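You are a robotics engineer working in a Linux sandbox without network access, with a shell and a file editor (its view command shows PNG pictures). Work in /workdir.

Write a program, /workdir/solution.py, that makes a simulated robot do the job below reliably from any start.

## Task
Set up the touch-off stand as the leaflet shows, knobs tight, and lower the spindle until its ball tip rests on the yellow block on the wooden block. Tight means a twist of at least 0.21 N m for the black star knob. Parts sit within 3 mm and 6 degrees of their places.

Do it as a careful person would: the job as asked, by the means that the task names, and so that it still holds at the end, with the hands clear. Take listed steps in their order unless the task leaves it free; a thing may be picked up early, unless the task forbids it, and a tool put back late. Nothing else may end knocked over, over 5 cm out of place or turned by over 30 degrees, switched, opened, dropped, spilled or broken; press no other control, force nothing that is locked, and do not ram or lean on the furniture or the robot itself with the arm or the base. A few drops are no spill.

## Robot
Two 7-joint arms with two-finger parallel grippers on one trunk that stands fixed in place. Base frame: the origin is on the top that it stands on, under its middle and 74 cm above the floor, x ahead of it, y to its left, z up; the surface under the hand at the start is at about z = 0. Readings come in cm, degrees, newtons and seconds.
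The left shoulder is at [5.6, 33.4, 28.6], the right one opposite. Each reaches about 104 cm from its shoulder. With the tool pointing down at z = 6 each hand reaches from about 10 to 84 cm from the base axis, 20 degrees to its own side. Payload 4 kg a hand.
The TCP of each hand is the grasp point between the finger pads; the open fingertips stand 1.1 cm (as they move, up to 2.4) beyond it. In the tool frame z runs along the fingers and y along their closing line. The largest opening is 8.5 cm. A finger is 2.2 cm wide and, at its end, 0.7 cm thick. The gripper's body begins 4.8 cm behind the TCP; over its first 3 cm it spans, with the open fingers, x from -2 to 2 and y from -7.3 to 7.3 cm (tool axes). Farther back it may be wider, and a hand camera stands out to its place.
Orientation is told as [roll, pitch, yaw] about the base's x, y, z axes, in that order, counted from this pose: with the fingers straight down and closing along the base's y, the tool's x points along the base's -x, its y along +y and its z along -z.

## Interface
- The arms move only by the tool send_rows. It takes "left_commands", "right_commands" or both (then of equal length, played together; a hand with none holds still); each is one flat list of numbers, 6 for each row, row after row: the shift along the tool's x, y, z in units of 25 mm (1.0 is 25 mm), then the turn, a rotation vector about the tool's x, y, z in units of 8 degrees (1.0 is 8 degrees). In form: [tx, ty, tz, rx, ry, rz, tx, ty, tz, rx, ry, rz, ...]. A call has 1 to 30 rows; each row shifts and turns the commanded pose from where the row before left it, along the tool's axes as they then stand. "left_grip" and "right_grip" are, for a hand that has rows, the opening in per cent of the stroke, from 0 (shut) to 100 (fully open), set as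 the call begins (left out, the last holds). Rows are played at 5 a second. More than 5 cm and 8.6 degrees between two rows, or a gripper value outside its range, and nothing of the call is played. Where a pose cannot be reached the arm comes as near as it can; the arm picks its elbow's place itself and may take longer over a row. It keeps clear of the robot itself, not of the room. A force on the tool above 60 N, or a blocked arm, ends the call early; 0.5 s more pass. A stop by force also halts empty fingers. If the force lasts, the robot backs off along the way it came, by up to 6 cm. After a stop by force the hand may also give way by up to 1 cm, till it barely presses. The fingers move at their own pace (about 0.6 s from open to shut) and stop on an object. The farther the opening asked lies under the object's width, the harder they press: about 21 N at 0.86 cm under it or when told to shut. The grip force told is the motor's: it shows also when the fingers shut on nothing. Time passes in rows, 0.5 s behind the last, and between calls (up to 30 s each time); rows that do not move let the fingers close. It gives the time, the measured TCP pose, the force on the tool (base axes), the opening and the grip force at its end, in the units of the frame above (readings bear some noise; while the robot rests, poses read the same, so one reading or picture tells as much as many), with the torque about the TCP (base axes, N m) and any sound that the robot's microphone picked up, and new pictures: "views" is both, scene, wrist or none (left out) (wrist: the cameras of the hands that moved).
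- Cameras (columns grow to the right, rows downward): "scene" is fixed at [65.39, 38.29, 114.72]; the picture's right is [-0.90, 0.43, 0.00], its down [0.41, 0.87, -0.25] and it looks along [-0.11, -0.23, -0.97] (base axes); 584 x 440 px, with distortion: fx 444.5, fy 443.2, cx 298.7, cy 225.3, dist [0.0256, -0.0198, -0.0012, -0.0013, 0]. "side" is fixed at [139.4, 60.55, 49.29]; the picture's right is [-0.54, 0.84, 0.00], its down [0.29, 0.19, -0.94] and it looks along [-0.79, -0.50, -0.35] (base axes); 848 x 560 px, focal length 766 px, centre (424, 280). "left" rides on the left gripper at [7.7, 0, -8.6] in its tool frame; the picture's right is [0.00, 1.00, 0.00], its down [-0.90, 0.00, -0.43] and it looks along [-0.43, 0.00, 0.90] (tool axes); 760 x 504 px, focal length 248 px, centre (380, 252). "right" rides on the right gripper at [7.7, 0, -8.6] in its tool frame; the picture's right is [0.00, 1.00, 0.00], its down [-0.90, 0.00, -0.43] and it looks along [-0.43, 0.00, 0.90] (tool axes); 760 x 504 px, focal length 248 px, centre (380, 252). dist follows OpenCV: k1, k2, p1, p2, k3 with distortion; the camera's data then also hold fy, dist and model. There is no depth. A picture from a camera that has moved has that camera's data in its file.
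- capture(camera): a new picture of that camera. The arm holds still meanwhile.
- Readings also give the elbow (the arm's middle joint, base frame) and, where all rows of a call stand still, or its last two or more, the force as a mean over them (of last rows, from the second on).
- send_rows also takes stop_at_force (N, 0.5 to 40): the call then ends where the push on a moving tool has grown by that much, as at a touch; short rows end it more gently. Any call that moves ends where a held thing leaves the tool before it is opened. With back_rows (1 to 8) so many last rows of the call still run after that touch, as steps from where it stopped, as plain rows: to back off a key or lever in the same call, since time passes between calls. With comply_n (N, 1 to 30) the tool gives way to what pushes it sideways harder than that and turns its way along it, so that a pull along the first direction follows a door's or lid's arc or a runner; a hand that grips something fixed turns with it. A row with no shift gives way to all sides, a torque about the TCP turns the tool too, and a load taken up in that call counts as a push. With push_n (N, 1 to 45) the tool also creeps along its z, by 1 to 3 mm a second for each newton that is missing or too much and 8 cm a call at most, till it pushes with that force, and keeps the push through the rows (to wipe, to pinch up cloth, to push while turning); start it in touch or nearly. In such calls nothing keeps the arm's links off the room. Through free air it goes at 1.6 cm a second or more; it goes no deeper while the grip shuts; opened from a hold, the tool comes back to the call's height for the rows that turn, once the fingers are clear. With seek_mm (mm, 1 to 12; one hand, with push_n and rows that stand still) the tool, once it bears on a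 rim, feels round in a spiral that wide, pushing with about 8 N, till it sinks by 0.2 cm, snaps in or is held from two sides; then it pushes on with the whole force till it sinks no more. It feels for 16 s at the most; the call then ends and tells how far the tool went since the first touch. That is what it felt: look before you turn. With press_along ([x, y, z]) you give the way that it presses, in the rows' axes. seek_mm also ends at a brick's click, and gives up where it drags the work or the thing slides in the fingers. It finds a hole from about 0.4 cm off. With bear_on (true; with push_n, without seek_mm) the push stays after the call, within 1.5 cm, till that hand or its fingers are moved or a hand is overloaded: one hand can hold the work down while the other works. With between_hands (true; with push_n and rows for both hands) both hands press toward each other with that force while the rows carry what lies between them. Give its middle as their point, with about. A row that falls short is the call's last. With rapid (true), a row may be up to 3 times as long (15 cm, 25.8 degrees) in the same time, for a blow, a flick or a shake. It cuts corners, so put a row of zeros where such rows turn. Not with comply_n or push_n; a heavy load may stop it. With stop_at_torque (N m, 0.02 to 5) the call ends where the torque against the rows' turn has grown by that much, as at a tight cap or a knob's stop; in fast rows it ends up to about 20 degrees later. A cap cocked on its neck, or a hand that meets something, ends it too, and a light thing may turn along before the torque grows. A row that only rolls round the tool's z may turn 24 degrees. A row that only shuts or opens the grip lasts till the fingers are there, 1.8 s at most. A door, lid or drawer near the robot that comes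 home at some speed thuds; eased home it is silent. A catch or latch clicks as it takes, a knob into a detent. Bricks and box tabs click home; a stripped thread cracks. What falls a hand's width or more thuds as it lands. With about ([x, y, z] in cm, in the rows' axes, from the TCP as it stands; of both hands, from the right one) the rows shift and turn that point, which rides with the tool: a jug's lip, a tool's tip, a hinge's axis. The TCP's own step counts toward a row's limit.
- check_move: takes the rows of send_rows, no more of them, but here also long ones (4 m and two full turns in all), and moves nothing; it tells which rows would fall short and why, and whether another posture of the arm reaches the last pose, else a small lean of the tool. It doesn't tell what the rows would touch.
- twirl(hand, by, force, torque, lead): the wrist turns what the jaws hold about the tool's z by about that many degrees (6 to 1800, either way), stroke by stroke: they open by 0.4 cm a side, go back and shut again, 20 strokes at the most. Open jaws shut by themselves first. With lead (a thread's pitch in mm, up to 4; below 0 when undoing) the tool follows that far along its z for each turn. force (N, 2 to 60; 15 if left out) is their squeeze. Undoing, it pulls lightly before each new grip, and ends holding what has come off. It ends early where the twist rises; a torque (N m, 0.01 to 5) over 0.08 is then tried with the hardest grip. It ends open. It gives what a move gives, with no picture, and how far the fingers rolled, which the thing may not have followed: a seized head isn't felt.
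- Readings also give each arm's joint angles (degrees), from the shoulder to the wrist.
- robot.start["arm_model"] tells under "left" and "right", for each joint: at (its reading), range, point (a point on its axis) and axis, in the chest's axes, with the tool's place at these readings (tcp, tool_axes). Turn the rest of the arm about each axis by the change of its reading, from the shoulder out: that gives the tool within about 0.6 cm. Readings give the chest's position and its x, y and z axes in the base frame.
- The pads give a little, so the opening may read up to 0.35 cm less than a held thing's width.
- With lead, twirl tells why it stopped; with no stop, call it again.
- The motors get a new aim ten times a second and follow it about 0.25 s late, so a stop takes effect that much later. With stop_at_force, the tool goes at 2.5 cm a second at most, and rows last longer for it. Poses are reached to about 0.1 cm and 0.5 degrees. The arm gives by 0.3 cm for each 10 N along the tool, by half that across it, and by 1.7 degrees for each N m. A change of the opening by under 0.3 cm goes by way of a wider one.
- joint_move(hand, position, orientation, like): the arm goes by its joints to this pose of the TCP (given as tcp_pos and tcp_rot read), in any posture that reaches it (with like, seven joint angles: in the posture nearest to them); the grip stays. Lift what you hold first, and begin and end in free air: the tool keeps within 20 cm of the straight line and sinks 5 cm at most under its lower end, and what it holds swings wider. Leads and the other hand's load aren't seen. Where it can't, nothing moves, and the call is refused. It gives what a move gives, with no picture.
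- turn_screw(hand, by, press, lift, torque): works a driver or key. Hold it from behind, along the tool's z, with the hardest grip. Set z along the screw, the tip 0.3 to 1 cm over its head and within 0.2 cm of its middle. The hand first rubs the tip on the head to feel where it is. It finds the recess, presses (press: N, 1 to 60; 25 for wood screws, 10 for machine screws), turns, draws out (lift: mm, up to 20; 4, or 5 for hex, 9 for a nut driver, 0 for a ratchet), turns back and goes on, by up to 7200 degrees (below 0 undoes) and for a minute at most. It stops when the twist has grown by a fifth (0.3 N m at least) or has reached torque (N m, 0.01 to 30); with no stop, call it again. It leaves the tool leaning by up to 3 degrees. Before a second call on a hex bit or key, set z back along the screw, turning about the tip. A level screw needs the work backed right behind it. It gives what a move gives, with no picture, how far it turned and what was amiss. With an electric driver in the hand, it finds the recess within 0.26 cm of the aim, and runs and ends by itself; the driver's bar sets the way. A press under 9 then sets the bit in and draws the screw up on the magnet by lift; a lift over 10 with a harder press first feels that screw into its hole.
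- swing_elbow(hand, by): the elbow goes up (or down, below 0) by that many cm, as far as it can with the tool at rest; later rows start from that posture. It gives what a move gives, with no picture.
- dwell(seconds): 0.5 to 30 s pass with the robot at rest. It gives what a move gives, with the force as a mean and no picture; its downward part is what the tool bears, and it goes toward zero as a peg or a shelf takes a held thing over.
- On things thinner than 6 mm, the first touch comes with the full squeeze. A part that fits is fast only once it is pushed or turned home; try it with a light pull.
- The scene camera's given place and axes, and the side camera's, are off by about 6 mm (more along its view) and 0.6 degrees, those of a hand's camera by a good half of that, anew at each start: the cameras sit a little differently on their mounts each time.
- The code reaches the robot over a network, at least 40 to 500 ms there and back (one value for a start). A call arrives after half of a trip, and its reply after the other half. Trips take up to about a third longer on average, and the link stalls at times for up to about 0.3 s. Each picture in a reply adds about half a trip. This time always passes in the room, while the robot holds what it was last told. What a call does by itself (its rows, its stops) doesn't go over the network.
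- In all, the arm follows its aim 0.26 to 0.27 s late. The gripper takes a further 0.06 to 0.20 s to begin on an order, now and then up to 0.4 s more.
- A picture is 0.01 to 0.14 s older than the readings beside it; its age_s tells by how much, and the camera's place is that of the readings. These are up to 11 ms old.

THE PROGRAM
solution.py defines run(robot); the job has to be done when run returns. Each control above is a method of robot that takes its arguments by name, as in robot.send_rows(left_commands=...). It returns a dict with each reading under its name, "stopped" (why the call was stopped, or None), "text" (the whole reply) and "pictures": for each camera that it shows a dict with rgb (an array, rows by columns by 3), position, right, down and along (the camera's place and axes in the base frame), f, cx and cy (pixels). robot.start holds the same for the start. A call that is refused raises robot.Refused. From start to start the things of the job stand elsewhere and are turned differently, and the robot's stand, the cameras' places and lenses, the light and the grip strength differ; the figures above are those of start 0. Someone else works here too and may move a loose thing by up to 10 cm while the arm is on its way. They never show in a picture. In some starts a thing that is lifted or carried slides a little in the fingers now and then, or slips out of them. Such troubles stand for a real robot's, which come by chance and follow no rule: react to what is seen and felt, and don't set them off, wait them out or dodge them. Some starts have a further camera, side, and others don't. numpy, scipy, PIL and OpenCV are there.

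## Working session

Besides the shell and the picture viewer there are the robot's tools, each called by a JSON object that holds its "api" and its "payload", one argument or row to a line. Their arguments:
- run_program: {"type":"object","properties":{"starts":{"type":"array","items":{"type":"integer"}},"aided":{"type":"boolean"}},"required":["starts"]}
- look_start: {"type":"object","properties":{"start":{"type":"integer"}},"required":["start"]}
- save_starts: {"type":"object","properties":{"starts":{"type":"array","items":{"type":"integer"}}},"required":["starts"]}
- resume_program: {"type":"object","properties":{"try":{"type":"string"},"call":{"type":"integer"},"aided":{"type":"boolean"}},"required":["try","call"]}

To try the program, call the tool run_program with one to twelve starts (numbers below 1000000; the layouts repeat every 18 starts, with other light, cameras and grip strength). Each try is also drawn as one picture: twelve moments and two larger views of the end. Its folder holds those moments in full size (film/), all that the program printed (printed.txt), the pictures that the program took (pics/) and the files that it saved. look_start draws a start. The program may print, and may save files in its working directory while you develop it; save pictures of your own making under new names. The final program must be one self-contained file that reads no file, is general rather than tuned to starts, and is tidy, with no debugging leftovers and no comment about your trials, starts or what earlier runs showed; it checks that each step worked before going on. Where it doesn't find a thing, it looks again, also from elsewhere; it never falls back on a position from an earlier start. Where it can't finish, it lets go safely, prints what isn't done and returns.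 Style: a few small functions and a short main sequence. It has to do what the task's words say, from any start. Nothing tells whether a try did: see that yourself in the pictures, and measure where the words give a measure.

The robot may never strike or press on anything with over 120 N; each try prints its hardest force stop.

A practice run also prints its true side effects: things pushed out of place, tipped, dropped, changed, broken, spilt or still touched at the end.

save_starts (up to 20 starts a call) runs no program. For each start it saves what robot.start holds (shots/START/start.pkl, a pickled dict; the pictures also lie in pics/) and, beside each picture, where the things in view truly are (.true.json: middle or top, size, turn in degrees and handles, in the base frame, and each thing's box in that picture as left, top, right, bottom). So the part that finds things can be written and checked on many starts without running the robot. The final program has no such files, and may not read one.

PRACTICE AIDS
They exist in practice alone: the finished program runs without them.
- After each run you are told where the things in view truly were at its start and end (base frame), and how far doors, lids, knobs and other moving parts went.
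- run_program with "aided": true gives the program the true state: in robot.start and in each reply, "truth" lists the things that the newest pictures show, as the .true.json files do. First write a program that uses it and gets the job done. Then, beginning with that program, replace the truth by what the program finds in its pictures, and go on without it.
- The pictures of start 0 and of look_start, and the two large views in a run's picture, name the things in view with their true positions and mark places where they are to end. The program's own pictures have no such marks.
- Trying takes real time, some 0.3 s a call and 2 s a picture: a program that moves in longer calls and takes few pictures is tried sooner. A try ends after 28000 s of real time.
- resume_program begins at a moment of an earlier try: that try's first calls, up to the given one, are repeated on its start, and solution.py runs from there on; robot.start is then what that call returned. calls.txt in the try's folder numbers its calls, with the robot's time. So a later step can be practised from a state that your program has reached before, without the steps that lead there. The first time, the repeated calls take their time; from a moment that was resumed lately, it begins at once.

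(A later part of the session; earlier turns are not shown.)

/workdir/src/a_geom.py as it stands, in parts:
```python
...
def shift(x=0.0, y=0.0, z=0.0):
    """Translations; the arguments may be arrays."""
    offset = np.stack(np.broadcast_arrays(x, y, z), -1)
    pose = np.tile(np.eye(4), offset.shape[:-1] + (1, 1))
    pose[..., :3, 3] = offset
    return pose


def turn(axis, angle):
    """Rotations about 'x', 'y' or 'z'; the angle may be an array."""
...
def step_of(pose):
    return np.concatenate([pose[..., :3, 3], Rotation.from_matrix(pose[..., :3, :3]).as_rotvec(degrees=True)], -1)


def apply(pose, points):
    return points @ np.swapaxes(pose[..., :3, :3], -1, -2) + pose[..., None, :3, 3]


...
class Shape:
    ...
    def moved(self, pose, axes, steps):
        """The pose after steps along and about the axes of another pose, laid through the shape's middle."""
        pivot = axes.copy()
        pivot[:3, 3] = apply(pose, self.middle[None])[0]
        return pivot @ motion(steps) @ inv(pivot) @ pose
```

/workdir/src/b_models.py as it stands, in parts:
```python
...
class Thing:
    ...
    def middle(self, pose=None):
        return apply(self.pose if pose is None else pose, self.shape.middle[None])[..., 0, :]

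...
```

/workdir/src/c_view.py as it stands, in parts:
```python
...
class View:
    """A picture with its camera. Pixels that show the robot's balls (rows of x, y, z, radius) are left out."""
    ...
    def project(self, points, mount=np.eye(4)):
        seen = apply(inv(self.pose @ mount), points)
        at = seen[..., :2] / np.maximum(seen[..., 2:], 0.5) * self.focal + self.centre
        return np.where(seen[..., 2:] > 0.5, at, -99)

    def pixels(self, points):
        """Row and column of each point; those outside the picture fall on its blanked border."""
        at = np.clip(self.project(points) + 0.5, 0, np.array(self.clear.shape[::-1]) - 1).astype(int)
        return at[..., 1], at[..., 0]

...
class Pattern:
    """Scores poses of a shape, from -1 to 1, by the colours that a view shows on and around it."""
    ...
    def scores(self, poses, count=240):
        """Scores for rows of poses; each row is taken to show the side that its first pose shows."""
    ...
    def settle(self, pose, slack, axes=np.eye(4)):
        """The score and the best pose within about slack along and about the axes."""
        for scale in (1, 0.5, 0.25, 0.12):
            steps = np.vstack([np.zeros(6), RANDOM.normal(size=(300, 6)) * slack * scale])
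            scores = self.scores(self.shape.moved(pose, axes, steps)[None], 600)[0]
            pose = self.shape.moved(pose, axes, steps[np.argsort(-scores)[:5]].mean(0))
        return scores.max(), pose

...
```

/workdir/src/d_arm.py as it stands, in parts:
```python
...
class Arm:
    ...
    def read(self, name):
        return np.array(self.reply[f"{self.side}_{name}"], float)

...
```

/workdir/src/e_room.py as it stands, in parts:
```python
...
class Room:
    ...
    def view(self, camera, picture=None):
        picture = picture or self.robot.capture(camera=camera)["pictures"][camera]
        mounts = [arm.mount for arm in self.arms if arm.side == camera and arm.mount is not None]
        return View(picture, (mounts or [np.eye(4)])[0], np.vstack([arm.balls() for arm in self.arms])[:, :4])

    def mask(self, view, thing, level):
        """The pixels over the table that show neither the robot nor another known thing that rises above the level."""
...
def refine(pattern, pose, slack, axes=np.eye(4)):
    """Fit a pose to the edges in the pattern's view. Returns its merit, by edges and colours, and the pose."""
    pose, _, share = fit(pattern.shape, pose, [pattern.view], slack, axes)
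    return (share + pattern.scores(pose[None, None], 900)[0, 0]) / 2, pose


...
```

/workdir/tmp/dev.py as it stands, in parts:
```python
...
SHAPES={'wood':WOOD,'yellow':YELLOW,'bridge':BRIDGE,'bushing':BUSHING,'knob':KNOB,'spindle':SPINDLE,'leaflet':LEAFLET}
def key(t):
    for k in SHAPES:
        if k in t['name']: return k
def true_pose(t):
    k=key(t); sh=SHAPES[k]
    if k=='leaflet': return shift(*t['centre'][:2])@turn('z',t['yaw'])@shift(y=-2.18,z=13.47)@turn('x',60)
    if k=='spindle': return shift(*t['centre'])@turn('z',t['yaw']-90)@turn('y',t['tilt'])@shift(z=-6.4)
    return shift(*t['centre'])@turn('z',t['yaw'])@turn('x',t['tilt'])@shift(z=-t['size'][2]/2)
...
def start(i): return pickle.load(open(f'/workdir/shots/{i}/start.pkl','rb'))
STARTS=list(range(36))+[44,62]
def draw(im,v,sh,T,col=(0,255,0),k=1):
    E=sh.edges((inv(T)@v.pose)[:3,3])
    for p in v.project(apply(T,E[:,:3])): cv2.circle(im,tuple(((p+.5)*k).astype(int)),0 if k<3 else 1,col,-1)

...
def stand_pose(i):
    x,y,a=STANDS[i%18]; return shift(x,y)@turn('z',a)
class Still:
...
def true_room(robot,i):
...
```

```bash
cd /workdir; cat > tmp/lf.py <<'E'
exec(open('/workdir/tmp/dev.py').read())
log=pickle.load(open('runs/003_start3/log.pkl','rb'))
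print([ (i,l[0],l[1]) for i,l in enumerate(log)])
room=true_room(Still(3),3)
ims=[]
for i,l in enumerate(log):
    if 'leaf' in l[0]:
        v=View(l[2],np.eye(4),[])
        xs,ys=np.meshgrid(np.linspace(-21,21,1400),np.linspace(14.85,-14.85,990))
        at=v.project(apply(room.leaflet.pose,np.c_[xs.ravel(),ys.ravel(),0*xs.ravel()])).reshape(990,1400,2).astype(np.float32)
        im=cv2.remap(np.ascontiguousarray(l[2]['rgb'][...,:3]),at,None,cv2.INTER_CUBIC)
        cv2.imwrite(f'tmp/leaf{len(ims)}.png',im[...,::-1]); ims.append(i)
print(ims)
E
python3 tmp/lf.py
```

```text
[(0, 'stand', 'right'), (1, 'stand', 'right'), (2, 'stand', 'right'), (3, 'stand', 'right'), (4, 'bridge', 'right'), (5, 'bridge', 'right'), (6, 'bridge', 'right'), (7, 'bridge', 'right'), (8, 'wooden', 'right'), (9, 'wooden', 'right'), (10, 'wooden', 'right'), (11, 'wooden', 'right'), (12, 'bushing', 'right'), (13, 'bushing', 'right'), (14, 'bushing', 'right'), (15, 'bushing', 'right'), (16, 'spindle', 'right'), (17, 'spindle', 'right'), (18, 'spindle', 'right'), (19, 'spindle', 'right'), (20, 'setting', 'right'), (21, 'setting', 'right'), (22, 'setting', 'right'), (23, 'setting', 'right'), (24, 'knob', 'right'), (25, 'knob', 'right'), (26, 'knob', 'right'), (27, 'knob', 'right')]
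[]
```

```bash
cd /workdir; cat > tmp/lf.py <<'E'
exec(open('/workdir/tmp/dev.py').read())
best=[]
def add(tag,pic,pose):
    v=View(pic,np.eye(4),[])
    P=apply(pose,np.array([[-16,10,0],[16,10,0],[0,0,0.],[-16,-10,0],[16,-10,0]]))
    at=v.project(P)
    ok=(at>0).all() and (at<pic['rgb'].shape[1::-1]).all()
    if ok: best.append((cv2.contourArea(cv2.convexHull(at.astype(np.float32))),tag,pic,pose))
for r in ('003','004','006','007'):
    log=pickle.load(open(f'runs/{r}_start3/log.pkl','rb'))
    room=true_room(Still(3),3)
    for i,l in enumerate(log): add((r,i),l[2],room.leaflet.pose)
for i in STARTS:
    room=true_room(Still(i),i)
    for c,p in start(i)['pictures'].items(): add((i,c),p,room.leaflet.pose)
best.sort(key=lambda b:-b[0])
for k,(a,tag,pic,pose) in enumerate(best[:3]):
    print(a,tag)
    v=View(pic,np.eye(4),[])
    xs,ys=np.meshgrid(np.linspace(-21,21,1260),np.linspace(14.85,-14.85,891))
    at=v.project(apply(pose,np.c_[xs.ravel(),ys.ravel(),0*xs.ravel()])).reshape(891,1260,2).astype(np.float32)
    im=cv2.remap(np.ascontiguousarray(pic['rgb'][...,:3]),at,None,cv2.INTER_CUBIC)
    cv2.imwrite(f'tmp/leaf{k}.png',im[...,::-1])
E
python3 tmp/lf.py
```

```text
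50083.031243920326 (31, 'right')
50056.45922278756 (14, 'left')
49830.34839902847 (35, 'right')
```

View /workdir/tmp/leaf0.png

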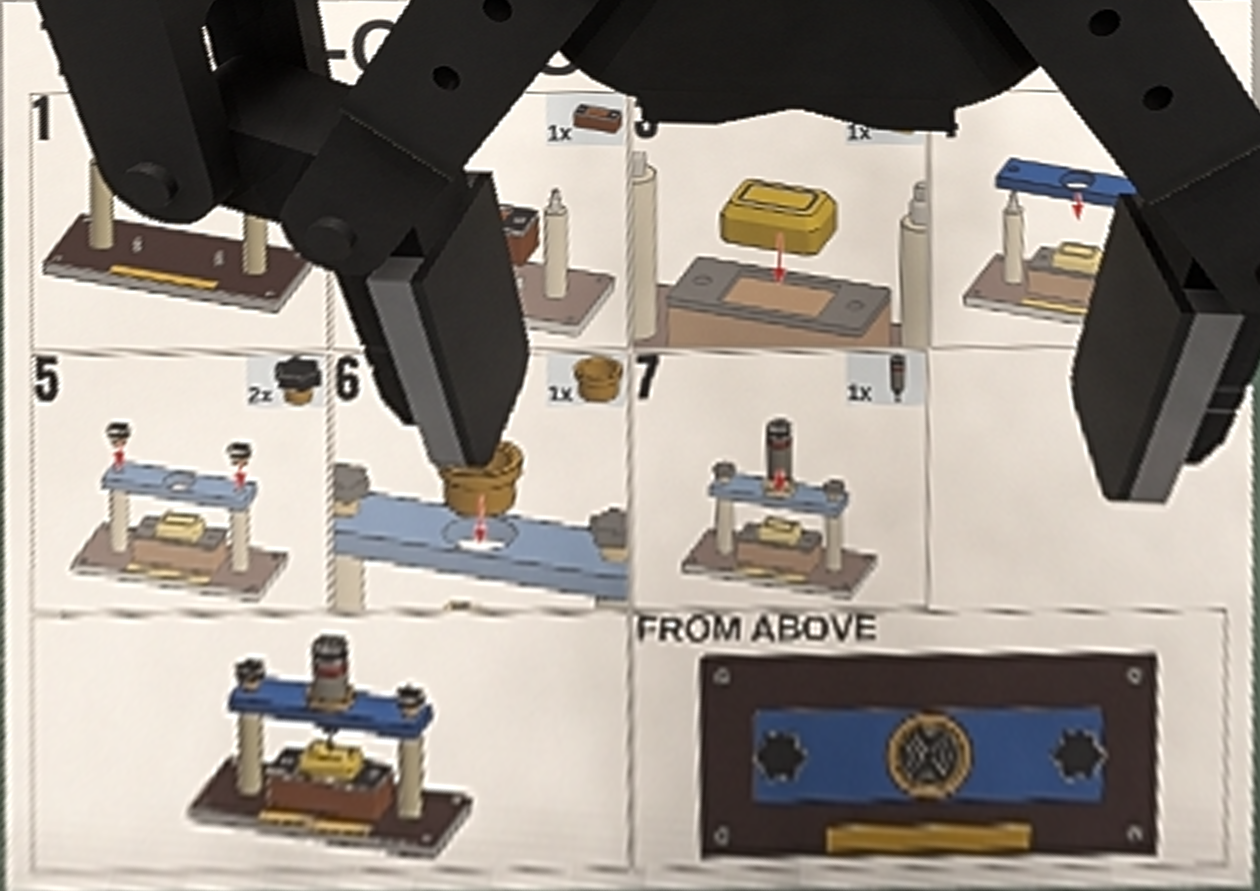

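```bash
cd /workdir; grep -n -i -E "twirl|rolled|strokes|shut " runs/006_start3/printed.txt runs/007_start3/printed.txt | cut -c1-420 | head -30; python3 - <<'E'
import pickle
log=pickle.load(open('/workdir/runs/007_start3/log.pkl','rb'))
print([l[0] for l in log])
for l in log:
    if l[0]=='twirl': print({k:v for k,v in l[3].items() if k not in('truth',)})
for r in ('004','006'):
    print([l[0] for l in pickle.load(open(f'/workdir/runs/{r}_start3/log.pkl','rb'))])
E
```

```text
runs/006_start3/printed.txt:5:shut       t18/15 p[51.85, -32.78, 4.29] e[0.0, -0.09, 0.04, -0.0, -0.1, -0.1] q[0, 40, 0, 103, 0, 36, 5] F[0.2, 0.0, 0.1] M[0.07, -0.06, 0.0] w5.38/28.3  
runs/006_start3/printed.txt:17:shut       t38/45 p[54.25, 1.23, 3.28] e[0.07, 0.06, -0.22, -0.2, -0.0, 0.1] q[35, 54, 0, 73, 0, 53, -49] F[0.1, -0.4, -0.1] M[-0.01, -0.01, -0.02] w3.96/29.4  
runs/006_start3/printed.txt:29:shut       t60/72 p[29.24, -8.88, 2.42] e[0.03, -0.06, -0.14, -0.1, 0.0, -0.3] q[44, 34, -2, 128, 4, 18, 49] F[0.3, 1.8, 2.8] M[-0.09, -0.21, -0.12] w5.39/28.6  
runs/006_start3/printed.txt:41:shut       t83/103 p[65.08, 1.19, 3.49] e[0.08, -0.04, -0.02, -0.1, -0.1, 0.2] q[30, 67, 1, 43, -1, 70, -33] F[-0.7, 0.1, 0.5] M[0.0, 0.0, 0.01] w2.95/28.8  
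runs/006_start3/printed.txt:49:['chest axes: [[1.0, 0.0, 0.0], [0.0, 1.0, 0.0], [0.0, 0.0, 1.0]]', 'fingers rolled: 720.0', 'strokes: 6']
runs/006_start3/printed.txt:50:twirl      t153/170 p[51.17, -9.49, 17.54] e[-0.08, -0.03, 0.1, -0.6, 0.5, -0.3] q[27, 34, -1, 85, 1, 61, -28] F[0.5, 0.1, -0.6] M[0.0, -0.04, -0.02] w4.44/0.1  
runs/006_start3/printed.txt:52:['chest axes: [[1.0, 0.0, 0.0], [0.0, 1.0, 0.0], [0.0, 0.0, 1.0]]', 'fingers rolled: 720.0', 'strokes: 6']
runs/006_start3/printed.txt:53:twirl      t212/228 p[51.19, -9.46, 17.34] e[0.02, -0.03, 0.2, -0.3, 1.0, 0.31] q[28, 33, 0, 86, 2, 60, -29] F[-0.3, 0.3, -0.3] M[0.01, -0.02, -0.03] w4.44/0.2  
runs/006_start3/printed.txt:55:['fingers rolled: 671.0', 'strokes: 6', 'stopped: the twist at the wrist rose to the torque asked for']
runs/006_start3/printed.txt:56:twirl      t271/288 p[51.19, -9.39, 17.21] e[-0.0, -0.07, 0.13, -0.53, -0.13, 112.78] q[46, 36, 30, 86, -18, 62, -126] F[-0.6, -0.2, 0.6] M[-0.02, -0.01, 0.01] w4.44/0.0 the twist at the wrist rose to the torque asked for 
runs/006_start3/printed.txt:60:shut       t284/302 p[58.6, -24.17, 4.42] e[0.0, 0.07, 0.02, 0.1, -0.0, -0.1] q[9, 47, 0, 87, 0, 46, -9] F[-0.3, -0.2, -0.3] M[0.0, 0.01, -0.03] w5.11/29.0  
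runs/006_start3/printed.txt:73:shut       t313/332 p[71.67, -19.36, 2.83] e[0.01, 0.1, -0.13, -0.0, -0.1, -0.0] q[10, 65, -3, 48, 3, 66, 163] F[-0.1, 1.3, 2.6] M[-0.03, -0.05, -0.01] w3.57/28.3  
runs/007_start3/printed.txt:55:shut       t201/187 p[29.31, -8.87, 2.36] e[0.03, 0.01, -0.08, 0.0, 0.0, -0.1] q[45, 35, -1, 127, 2, 18, 50] F[-1.6, -0.6, 0.1] M[0.31, 0.0, 0.08] w5.4/28.9  
runs/007_start3/printed.txt:96:shut       t274/294 p[58.57, -24.08, 3.97] e[-0.03, -0.02, -0.08, 0.1, -0.1, -0.1] q[10, 48, 0, 87, 0, 45, -9] F[0.3, 0.3, -0.1] M[0.0, -0.01, 0.03] w5.09/29.0  
runs/007_start3/printed.txt:126:shut       t320/371 p[65.01, 1.2, 3.48] e[0.01, -0.05, -0.01, -0.0, 0.1, 0.2] q[30, 67, 1, 43, -1, 70, -33] F[0.3, 0.1, 0.0] M[-0.05, -0.01, 0.05] w2.96/28.7  
runs/007_start3/printed.txt:150:['chest axes: [[1.0, 0.0, 0.0], [0.0, 1.0, 0.0], [0.0, 0.0, 1.0]]', 'fingers rolled: 360.0', 'strokes: 4']
runs/007_start3/printed.txt:151:twirl      t385/458 p[51.14, -9.5, 17.54] e[-0.09, -0.0, 0.15, -0.6, 0.6, -0.4] q[28, 34, 0, 85, 1, 61, -28] F[-0.9, 0.8, 0.2] M[-0.01, 0.01, 0.01] w4.41/0.1  
runs/007_start3/printed.txt:155:shut       t401/476 p[71.05, -19.58, 2.67] e[0.01, -0.16, -0.07, -0.2, 0.1, -0.2] q[11, 64, -2, 50, 2, 65, 164] F[0.1, 1.3, 1.1] M[0.02, -0.13, 0.02] w3.55/29.1  
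['probe', 'probe', 'probe', 'probe', 'probe', 'probe', 'probe', 'probe', 'done yellow', 'lift bridge', 'probe', 'probe', 'probe', 'probe', 'probe', 'probe', 'done bridge', 'lift bushing', 'probe', 'probe', 'probe', 'probe', 'done bushing', 'lift knob', 'probe', 'probe', 'probe', 'probe', 'probe', 'twirl', 'lift spindle']
{'stopped': None, 'text': 'clock: 385.1\nleft_tcp_pos: [30.01, 22.01, 50.01]\nleft_tcp_rot: [0.0, -0.3, 0.0]\nleft_contact_force: [0.3, -0.3, -0.5]\nleft_mean force: [0.02, 0.04, 0.11]\nleft_moment: [0.0, 0.01, -0.01]\nleft_grip_width: 8.51\nleft_gripper_force: 0.0\nleft_joint angles: [17.5, -4.5, -6.1, 75.0, -0.3, 109.2, 156.4]\nleft_elbow: [3.27, 34.57, 70.76]\nright_tcp_pos: [51.14, -9.5, 17.54]\nright_tcp_rot: [0.7, 0.5, -179.6]\nright_contact_force: [-0.9, 0.8, 0.2]\nright_mean force: [-0.15, 0.05, -0.14]\nright_moment: [-0.01, 0.01, 0.01]\nright_grip_width: 4.41\nright_gripper_force: 0.1\nright_joint angles: [27.7, 33.6, -0.3, 85.2, 1.1, 61.1, -28.1]\nright_elbow: [26.83, -23.03, 63.55]\nchest position: [0.0, -0.01, 28.58]\nchest axes: [[1.0, 0.0, 0.0], [0.0, 1.0, 0.0], [0.0, 0.0, 1.0]]\nfingers rolled: 360.0\nstrokes: 4', 'clock': 385.1, 'left_tcp_pos': [30.01, 22.01, 50.01], 'left_tcp_rot': [0.0, -0.3, 0.0], 'left_contact_force': [0.3, -0.3, -0.5], 'left_mean force': [0.02, 0.04, 0.11], 'left_moment': [0.0, 0.01, -0.01], 'left_grip_width': 8.51, 'left_gripper_force': 0.0, 'left_joint angles': [17.5, -4.5, -6.1, 75.0, -0.3, 109.2, 156.4], 'left_elbow': [3.27, 34.57, 70.76], 'right_tcp_pos': [51.14, -9.5, 17.54], 'right_tcp_rot': [0.7, 0.5, -179.6], 'right_contact_force': [-0.9, 0.8, 0.2], 'right_mean force': [-0.15, 0.05, -0.14], 'right_moment': [-0.01, 0.01, 0.01], 'right_grip_width': 4.41, 'right_gripper_force': 0.1, 'right_joint angles': [27.7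, 33.6, -0.3, 85.2, 1.1, 61.1, -28.1], 'right_elbow': [26.83, -23.03, 63.55], 'chest position': [0.0, -0.01, 28.58], 'chest axes': [[1.0, 0.0, 0.0], [0.0, 1.0, 0.0], [0.0, 0.0, 1.0]], 'fingers rolled': 360.0, 'strokes': 4}
['open wooden', 'shut wooden', 'lift wooden', 'hover wooden', 'done wooden', 'open yellow', 'shut yellow', 'lift yellow', 'hover yellow', 'done yellow', 'open bridge', 'shut bridge', 'lift bridge', 'hover bridge', 'done bridge', 'open knob', 'shut knob', 'lift knob', 'hover knob', 'twirl', 'twirl', 'twirl', 'open bushing', 'shut bushing', 'lift bushing', 'hover bushing', 'done bushing', 'open spindle', 'shut spindle', 'lift spindle']
['lift wooden', 'hover wooden', 'done wooden', 'lift yellow', 'hover yellow', 'done yellow', 'lift bridge', 'hover bridge', 'done bridge', 'lift knob', 'hover knob', 'twirl', 'twirl', 'twirl', 'lift bushing', 'hover bushing', 'done bushing', 'lift spindle']
```

```bash
cd /workdir; cat > tmp/t16.py <<'E'
exec(open('/workdir/tmp/dev.py').read())
log3=pickle.load(open('runs/003_start3/log.pkl','rb'))
room=true_room(Still(3),3); arm=room.arms[1]
def V(l): 
    for a in room.arms: a.reply=l[3]
    return room.view(l[1],l[2])
views=[V(l) for l in log3 if l[0]=='stand']
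pose,mount,share=fit(STAND,stand_pose(3),views,FLAT*2,mount_slack=[.3]*3+[.5]*3,reach=.8); room.stand.pose=pose; arm.mount=mount
print(step_of(pose),step_of(mount),share)
IN=np.array([.3,0,.3,0,5,0])
names={'wooden':0,'yellow':1,'bridge':2,'knob':3,'bushing':5,'spindle':6}
for r in ('004','006','007'):
    for l in pickle.load(open(f'runs/{r}_start3/log.pkl','rb')):
        w=l[0].split()
        if w[0] not in('lift','hover'): continue
        part=room.parts[names[w[1]]]; v=V(l)
        if arm.opening<1: print(r,l[0],'empty'); continue
        tt=[t for t in l[4] if SHAPES[key(t)] is part.shape]
        if not tt: print(r,l[0],'no truth'); continue
        t=min(tt,key=lambda t:norm(t['centre']-arm.pose[:3,3])); T=true_pose(t)
        if part.shape is SPINDLE and T[0,2]<0: T=T@shift(z=12.8)@turn('x',180)
        # straighten in the hand
        rel=inv(arm.pose)@T; c=apply(rel,part.shape.middle[None])[0]
        Q=np.eye(4); Q[:3,:3]=np.round(rel[:3,:3]) if part.shape in(WOOD,YELLOW,BRIDGE,SPINDLE) else DOWN[:3,:3]
        Q[:3,3]=c*[1,0,1]-Q[:3,:3]@part.shape.middle; T0=arm.pose@Q
        pat=Pattern(part.shape,v,v.clear); out=[]
        for name,st in (('known',T0),('off',part.shape.moved(T0,arm.pose,np.array([.15,0,-.15,0,1,0]))),('wide',pat.settle(part.shape.moved(T0,arm.pose,np.array([.5,0,.5,0,5,0.])),2*IN,arm.pose)[1])):
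            m,P=refine(pat,st,IN,arm.pose); d=step_of(inv(arm.pose)@P@inv(T0)@arm.pose); cc=apply(inv(arm.pose)@P,part.shape.middle[None])[0]
            out.append(f"{name} m{m:.2f} c{cc[[0,2]]} ry{d[4]:.1f}")
        m,P=refine(pat,T0,np.array([.3,.3,.3,3,3,3]),arm.pose);cc=apply(inv(arm.pose)@P,part.shape.middle[None])[0]
        print(r,l[0].ljust(14),'true',c,'tilt',t['tilt'],' | '.join(out),'| free',cc,step_of(inv(arm.pose)@P@inv(T0)@arm.pose)[3:])
E
python3 tmp/t16.py
```

```text
[59.97 -9.53  0.    0.    0.   -0.02] [ 0.09  0.01 -0.2   0.5   0.07  0.  ] 0.8928571428571429
004 lift wooden    true [ 1.96 -0.03  2.33] tilt 0 known m0.68 c[1.93 2.21] ry0.7 | off m0.70 c[1.93 2.2 ] ry0.8 | wide m0.66 c[1.93 2.23] ry0.6 | free [1.9  0.06 2.3 ] [-0.26  0.2  -0.23]
004 hover wooden   true [ 1.99 -0.04  2.34] tilt 0 known m0.69 c[1.88 2.34] ry-0.1 | off m0.71 c[1.95 2.24] ry0.6 | wide m0.68 c[1.88 2.33] ry-0.1 | free [1.89 0.03 2.33] [ 0.25  0.26 -0.07]
004 lift yellow empty
004 hover yellow empty
004 lift bridge empty
004 hover bridge empty
004 lift knob empty
004 hover knob empty
004 lift bushing   true [ 0.05 -0.01  2.91] tilt 0 known m0.82 c[-0.01  2.96] ry-0.5 | off m0.81 c[0.01 2.93] ry-0.3 | wide m0.82 c[-0.04  2.99] ry-0.7 | free [0.03 0.03 2.91] [-0.17 -0.46 -0.  ]
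004 hover bushing  true [ 0.13 -0.    2.89] tilt 0 known m0.80 c[0.03 2.91] ry-0.5 | off m0.80 c[0.05 2.89] ry-0.3 | wide m0.81 c[0.02 2.92] ry-0.5 | free [ 0.04 -0.02  2.9 ] [ 0.06 -0.42 -0.  ]
004 lift spindle   true [ 3.3  -0.04  1.09] tilt 89 known m0.71 c[3.33 1.02] ry0.4 | off m0.72 c[3.34 1.  ] ry0.8 | wide m0.70 c[3.33 1.04] ry0.2 | free [ 3.34 -0.02  1.04] [0.   0.04 0.22]
006 lift wooden    true [1.89 0.   2.2 ] tilt 0 known m0.66 c[1.82 2.2 ] ry0.6 | off m0.66 c[1.82 2.19] ry0.6 | wide m0.66 c[1.82 2.2 ] ry0.6 | free [1.82 0.03 2.21] [-0.05  0.54 -0.12]
006 hover wooden   true [ 1.87 -0.01  2.44] tilt 3 known m0.72 c[1.84 2.4 ] ry-2.4 | off m0.72 c[1.84 2.39] ry-2.4 | wide m0.72 c[1.84 2.4 ] ry-2.4 | free [1.83 0.01 2.41] [-0.1  -2.43  0.13]
006 lift yellow    true [-0.05  0.    2.09] tilt 0 known m0.70 c[-0.12  2.1 ] ry-0.8 | off m0.70 c[-0.08  2.05] ry-0.5 | wide m0.73 c[-0.12  2.12] ry-1.9 | free [-0.1   0.04  2.07] [-0.21 -0.39 -0.73]
006 hover yellow   true [ 0.01 -0.    2.04] tilt 0 known m0.58 c[-0.15  2.11] ry-1.0 | off m0.58 c[-0.12  2.08] ry-0.9 | wide m0.62 c[-0.16  2.14] ry-2.1 | free [-0.09  0.06  2.05] [-0.19 -0.54 -0.64]
006 lift bridge    true [-0.08  0.04  1.57] tilt 1 known m0.83 c[-0.08  1.6 ] ry0.1 | off m0.83 c[-0.08  1.6 ] ry0.1 | wide m0.83 c[-0.08  1.6 ] ry0.1 | free [-0.07 -0.04  1.61] [-0.05 -0.24  0.1 ]
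006 hover bridge   true [-0.02  0.03  1.66] tilt 1 known m0.70 c[-0.03  1.6 ] ry-1.1 | off m0.71 c[-0.03  1.59] ry-1.2 | wide m0.69 c[-0.04  1.6 ] ry-1.1 | free [-0.05  0.06  1.63] [ 0.11 -0.49  0.09]
006 lift knob      true [-0.07  0.06  2.3 ] tilt 0 known m0.54 c[-0.12  2.38] ry-0.6 | off m0.53 c[-0.01  2.19] ry-0.0 | wide m0.51 c[-0.59  3.08] ry4.2 | free [-0.11  0.06  2.38] [-0.03 -0.46 -0.42]
006 hover knob     true [-0.03 -0.01  2.36] tilt 0 known m0.52 c[-0.11  2.35] ry-0.3 | off m0.53 c[-0.04  2.26] ry-0.2 | wide m0.45 c[-0.47  2.87] ry5.6 | free [-0.1   0.03  2.34] [ 0.22 -0.12 -0.45]
006 lift bushing empty
006 hover bushing empty
006 lift spindle   true [ 3.18 -0.02  1.27] tilt 87 known m0.70 c[3.19 1.13] ry-1.5 | off m0.70 c[3.19 1.12] ry-1.4 | wide m0.70 c[3.19 1.13] ry-1.4 | free [ 3.17 -0.02  1.15] [-0.   -1.64 -0.05]
007 lift bridge    true [-0.02  0.02  1.6 ] tilt 0 known m0.78 c[-0.04  1.56] ry-0.2 | off m0.75 c[-0.02  1.52] ry0.3 | wide m0.78 c[-0.04  1.56] ry-0.2 | free [-0.04 -0.06  1.55] [-0.24 -0.25 -0.05]
007 lift bushing   true [ 0.04 -0.05  2.41] tilt 0 known m0.84 c[-0.01  2.41] ry-0.6 | off m0.85 c[0.01 2.39] ry-0.5 | wide m0.85 c[-0.03  2.45] ry-1.0 | free [0.   0.01 2.4 ] [-0.23 -0.44 -0.  ]
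007 lift knob      true [-0.01  0.02  2.27] tilt 0 known m0.54 c[-0.03  2.36] ry1.7 | off m0.51 c[0.05 2.23] ry3.0 | wide m0.50 c[-0.65  3.21] ry2.4 | free [-0.02  0.07  2.38] [ 0.37 -0.23 -0.07]
007 lift spindle empty
```

```bash
cd /workdir; cat > tmp/t17.py <<'E'
exec(open('/workdir/tmp/t16.py').read().split("IN=")[0])
names={'wooden':0,'yellow':1,'bridge':2,'knob':3,'bushing':5,'spindle':6}
ims=[]
for r in ('004','006','007'):
    for l in pickle.load(open(f'runs/{r}_start3/log.pkl','rb')):
        w=l[0].split()
        if w[0] not in('done',) and l[0] not in ('lift bushing','hover bushing'): continue
        k=names[w[1]] if w[0]=='done' else 3; part=room.parts[k]; v=V(l)
        for i,p in enumerate(room.parts): p.pose=room.stand.pose@p.seat if i<=k else None
        top=apply(part.pose,part.shape.points)[:,2].max()
        pat=Pattern(part.shape,v,room.mask(v,part,top))
        m,P=refine(pat,part.pose,np.array([.1,.1,.4,3,3,3]))
        tt=[t for t in l[4] if SHAPES[key(t)] is part.shape]
        print(r,l[0].ljust(14),f'merit {m:.2f} colour {pat.scores(P[None,None],900)[0,0]:.2f} shown {pat.mask[v.pixels(apply(part.pose,part.shape.points))].mean():.2f}',step_of(inv(part.pose)@P),[(t['centre'],t['tilt']) for t in tt],arm.pose[:3,3])
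        im=np.ascontiguousarray(l[2]['rgb'][...,:3]).copy(); im=(im*(.6+.4*pat.mask[...,None])).astype(np.uint8); draw(im,v,part.shape,P); ims.append(im[60:440,190:570])
while len(ims)%4: ims.append(ims[0]*0)
cv2.imwrite('tmp/a.png',np.vstack([np.hstack(ims[i:i+4]) for i in range(0,len(ims),4)])[...,::-1])
E
python3 tmp/t17.py
```

```text
[59.97 -9.53  0.    0.    0.   -0.02] [ 0.09  0.01 -0.2   0.5   0.07  0.  ] 0.8928571428571429
004 done wooden    merit 0.78 colour 0.69 shown 0.98 [-0.03 -0.   -0.17 -0.28  0.42  0.06] [([60.1, -9.5, 3.5], 0)] [58.24 -9.6  20.04]
004 done yellow    merit 0.25 colour 0.14 shown 0.90 [-0.05  0.01  0.04  4.14  0.16 -0.31] [([54.2, 1.3, 1.2], 0)] [ 63.93 -16.    19.96]
004 done bridge    merit 0.08 colour -0.09 shown 0.99 [ 0.04 -0.03 -0.    0.59 -0.01  0.09] [([29.3, -8.9, 0.8], 0)] [60.26 -9.77 23.86]
004 lift bushing   merit -0.00 colour -0.23 shown 0.85 [ 0.01  0.02 -0.01  0.34  0.27 -0.07] [([96.4, 0.3, 1.2], 0), ([65.0, 1.2, 1.2], 0)] [ 58.54 -24.11  22.01]
004 hover bushing  merit -0.02 colour -0.10 shown 1.00 [-0.01 -0.01 -0.08 -0.22  0.81 -0.1 ] [([96.4, 0.3, 1.2], 0), ([65.0, 1.2, 1.2], 0)] [59.9  -9.42 18.79]
004 done bushing   merit 0.00 colour -0.24 shown 1.00 [ 0.    0.01 -0.16 -0.12 -0.22 -0.  ] [([59.9, -9.5, 6.8], 7)] [59.78 -9.71 22.15]
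006 done wooden    merit 0.78 colour 0.69 shown 0.97 [-0.05 -0.01 -0.1   0.47  0.86 -0.24] [([60.0, -9.5, 3.5], 0)] [58.3  -9.35 19.94]
006 done yellow    merit 0.82 colour 0.70 shown 1.00 [ 0.2   0.01  0.11 -0.17 -2.45  1.06] [([60.2, -9.5, 6.5], 5)] [60.19 -9.5  19.88]
006 done bridge    merit 0.87 colour 0.85 shown 0.99 [ 0.02 -0.02  0.    0.08  0.13 -0.03] [([60.0, -9.5, 12.6], 0)] [60.08 -9.36 22.11]
006 lift bushing   merit 0.60 colour 0.66 shown 0.96 [-0.02  0.01 -0.    0.82  0.1   2.27] [([96.4, 0.3, 1.2], 0), ([51.2, -9.5, 14.6], 0)] [ 58.44 -24.13  22.02]
006 hover bushing  merit 0.26 colour 0.17 shown 0.46 [-0.   -0.03 -0.01  0.35  0.23  0.61] [([96.4, 0.3, 1.2], 0), ([51.2, -9.5, 14.6], 0)] [60.05 -9.6  18.51]
006 done bushing   merit 0.07 colour -0.18 shown 1.00 [ 0.08 -0.03 -0.51 -0.32 -1.19 -0.02] [([59.7, -14.8, 3.0], 180)] [60.08 -9.46 22.11]
007 done yellow    merit 0.81 colour 0.69 shown 1.00 [ 0.02 -0.1   0.07  0.27  1.02  1.32] [([60.0, -9.6, 6.2], 0)] [59.87 -9.81 21.35]
007 done bridge    merit 0.88 colour 0.86 shown 0.99 [ 0.01 -0.08 -0.03  0.03  0.16  0.02] [([60.0, -9.6, 12.6], 0)] [60.   -9.58 21.83]
007 lift bushing   merit 0.03 colour -0.18 shown 0.85 [-0.01  0.   -0.06  0.67  0.23  0.2 ] [([96.4, 0.3, 1.2], 0), ([65.0, 1.2, 1.2], 0)] [ 58.66 -24.25  22.01]
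007 done bushing   merit 0.49 colour 0.53 shown 1.00 [-0.09  0.01  0.34  0.77  0.15  0.  ] [([59.9, -9.5, 13.8], 8)] [59.66 -9.56 22.08]
```

View /workdir/tmp/a.png

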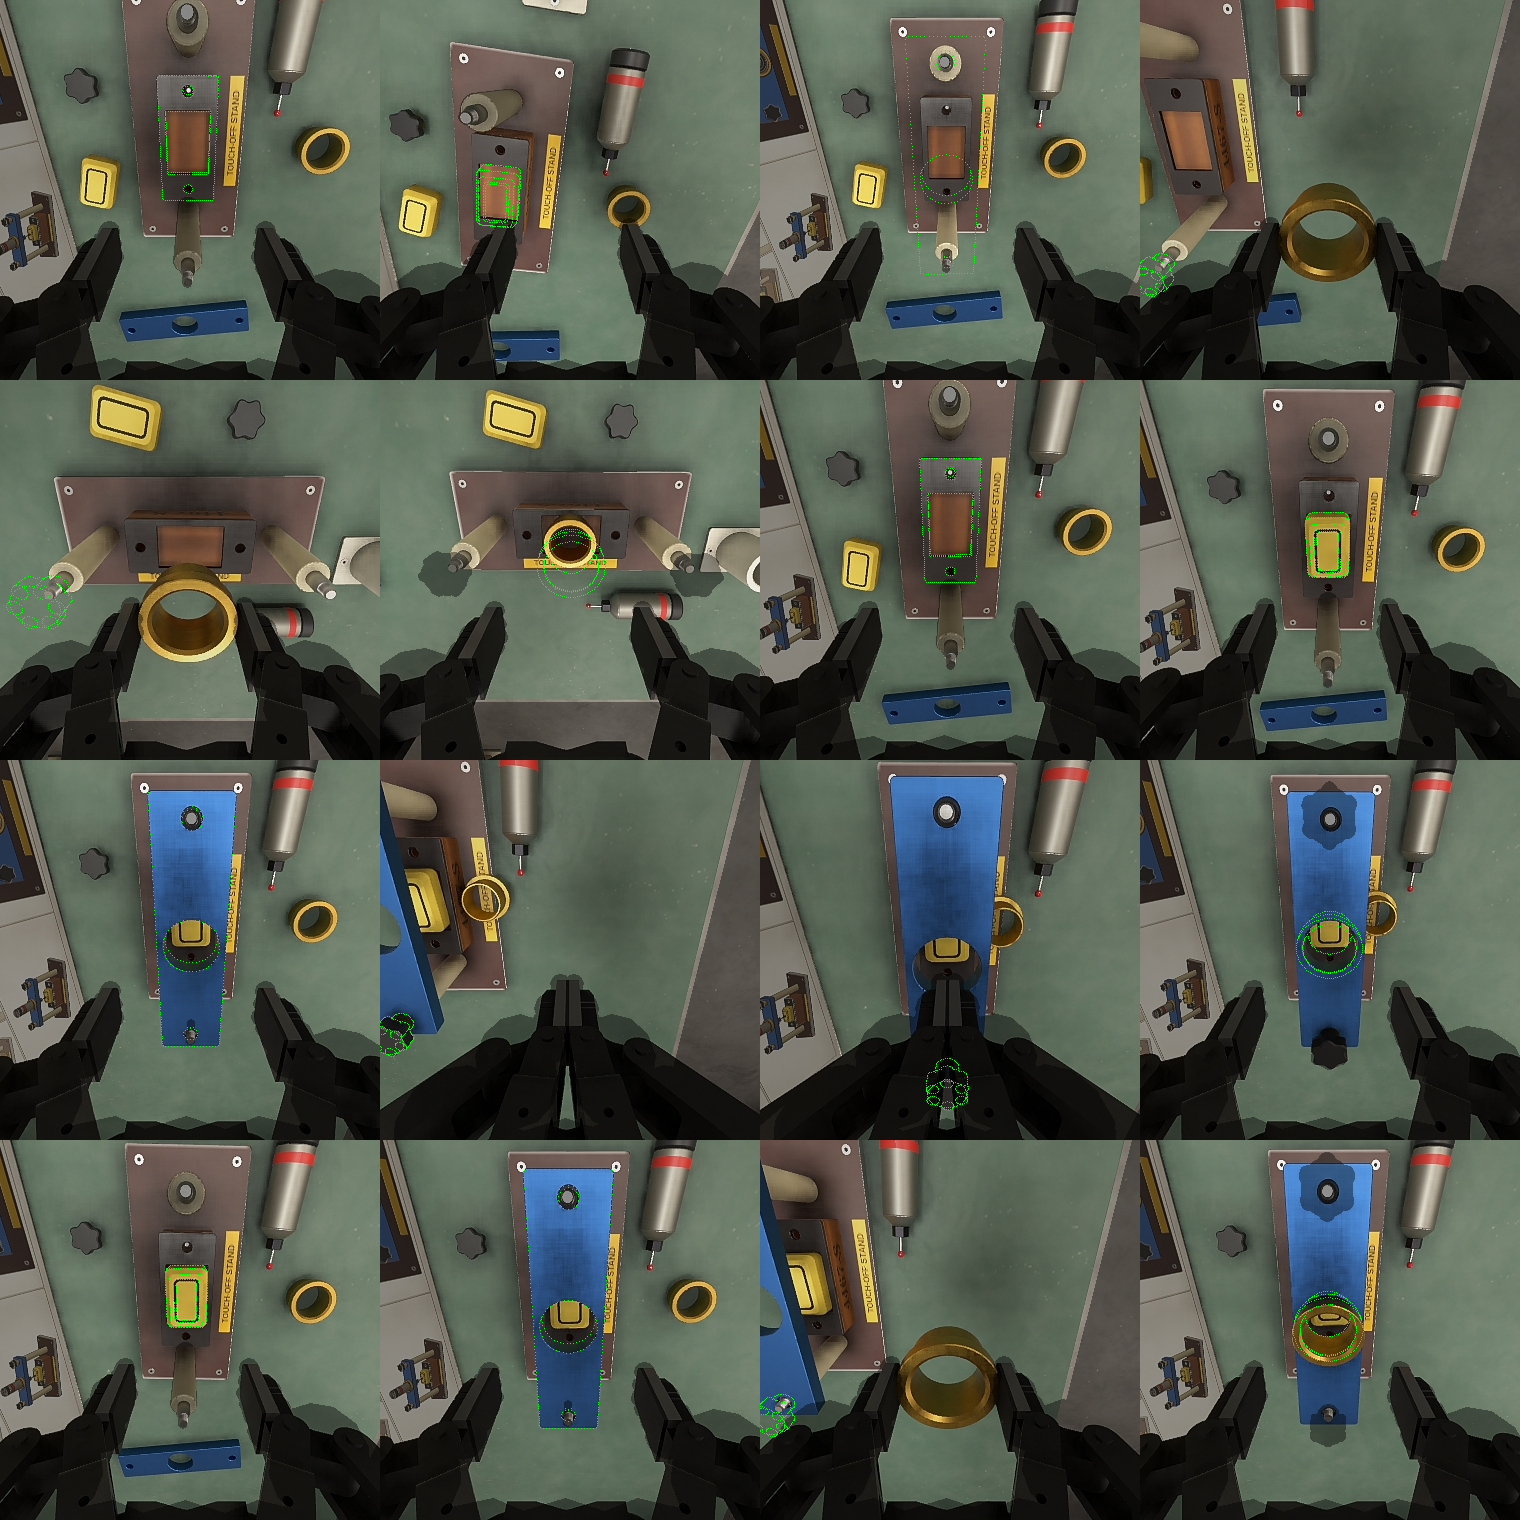

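```bash
cd /workdir; grep -E "^OFF|^    d|SEEK" runs/007_start3/printed.txt | cut -c1-150
```

```text
OFF yellow 0 0 0 hover d [ 0.02 -0.08  0.93]
    d [ 0.06 -0.04  0.24]
OFF yellow 0.12 0 0 hover d [0.05 0.03 0.95]
    d [0.08 0.04 0.24]
OFF yellow -0.22 0 0 hover d [-0.16 -0.03  0.92]
    d [-0.17 -0.02  0.72]
    SEEK d [ 0.16 -0.16  0.22]
OFF yellow 0 0.12 0 hover d [-0.07 -0.18  0.7 ]
    d [-0.09 -0.18  0.7 ]
    SEEK d [-0.05 -0.09  0.21]
OFF yellow 0 -0.22 0 hover d [-0.34 -0.28  0.69]
    d [-0.33 -0.26  0.7 ]
    SEEK d [0.27 0.09 0.23]
OFF yellow 0 0 3 hover d [ 0.32 -0.33  0.76]
    d [ 0.32 -0.33  0.76]
    SEEK d [0.22 0.09 0.17]
OFF yellow 0.2 0.2 1.5 hover d [ 0.47 -0.1   0.65]
    d [ 0.47 -0.1   0.64]
    SEEK d [ 0.   -0.1   0.18]
OFF yellow 0 0 0 hover d [-0.2  -0.27  0.69]
    d [-0.19 -0.26  0.67]
    SEEK d [ 0.14 -0.12  0.17]
OFF bridge 0 0 0 hover d [ 0.05 -0.05  2.98]
    d [-0.02 -0.01  0.19]
OFF bridge 0.15 0 0 hover d [0.15 0.02 2.87]
    d [0.17 0.07 1.55]
    SEEK d [0.05 0.02 0.18]
OFF bridge 0 0.2 0 hover d [-0.02  0.16  3.01]
    d [0.04 0.05 0.18]
OFF bridge 0 0 1.2 hover d [0.   0.25 3.08]
    d [-0.03  0.19  2.01]
    SEEK d [ 0.08 -0.03  0.16]
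OFF bridge -0.4 0 0 hover d [-0.42 -0.06  3.04]
    d [-0.42 -0.07  2.61]
    SEEK d [0.07 0.07 0.15]
OFF bridge 0 0 0 hover d [ 0.04 -0.03  3.01]
    d [ 0.06 -0.02  0.18]
OFF bushing 0 0 0 hover d [0.01 0.03 2.12]
    d [0.06 0.01 0.01]
OFF bushing 0.15 0 0 hover d [ 0.09 -0.08  1.89]
    d [ 0.07  0.01 -0.01]
OFF bushing 0 0.25 0 hover d [0.08 0.25 1.89]
    d [0.14 0.27 1.86]
    SEEK d [-0.21 -0.1   1.21]
OFF bushing 0 0 0 hover d [-0.01 -0.05  2.11]
    d [-0.07 -0.03  1.49]
    SEEK d [-0.17 -0.02  0.65]
OFF knob 0 0 0 hover d [0.07 0.07 0.91]
    d [0.02 0.01 0.05]
OFF knob 0.1 0 0 hover d [ 0.07 -0.02  0.75]
    d [0.05 0.01 0.06]
OFF knob 0 0.2 0 hover d [0.05 0.11 0.69]
    d [0.03 0.02 0.1 ]
OFF knob -0.3 0 0 hover d [-0.24  0.16  0.88]
    d [-0.27  0.13  0.14]
OFF knob 0.15 0.1 0 hover d [0.13 0.14 0.77]
    d [0.06 0.03 0.12]
```

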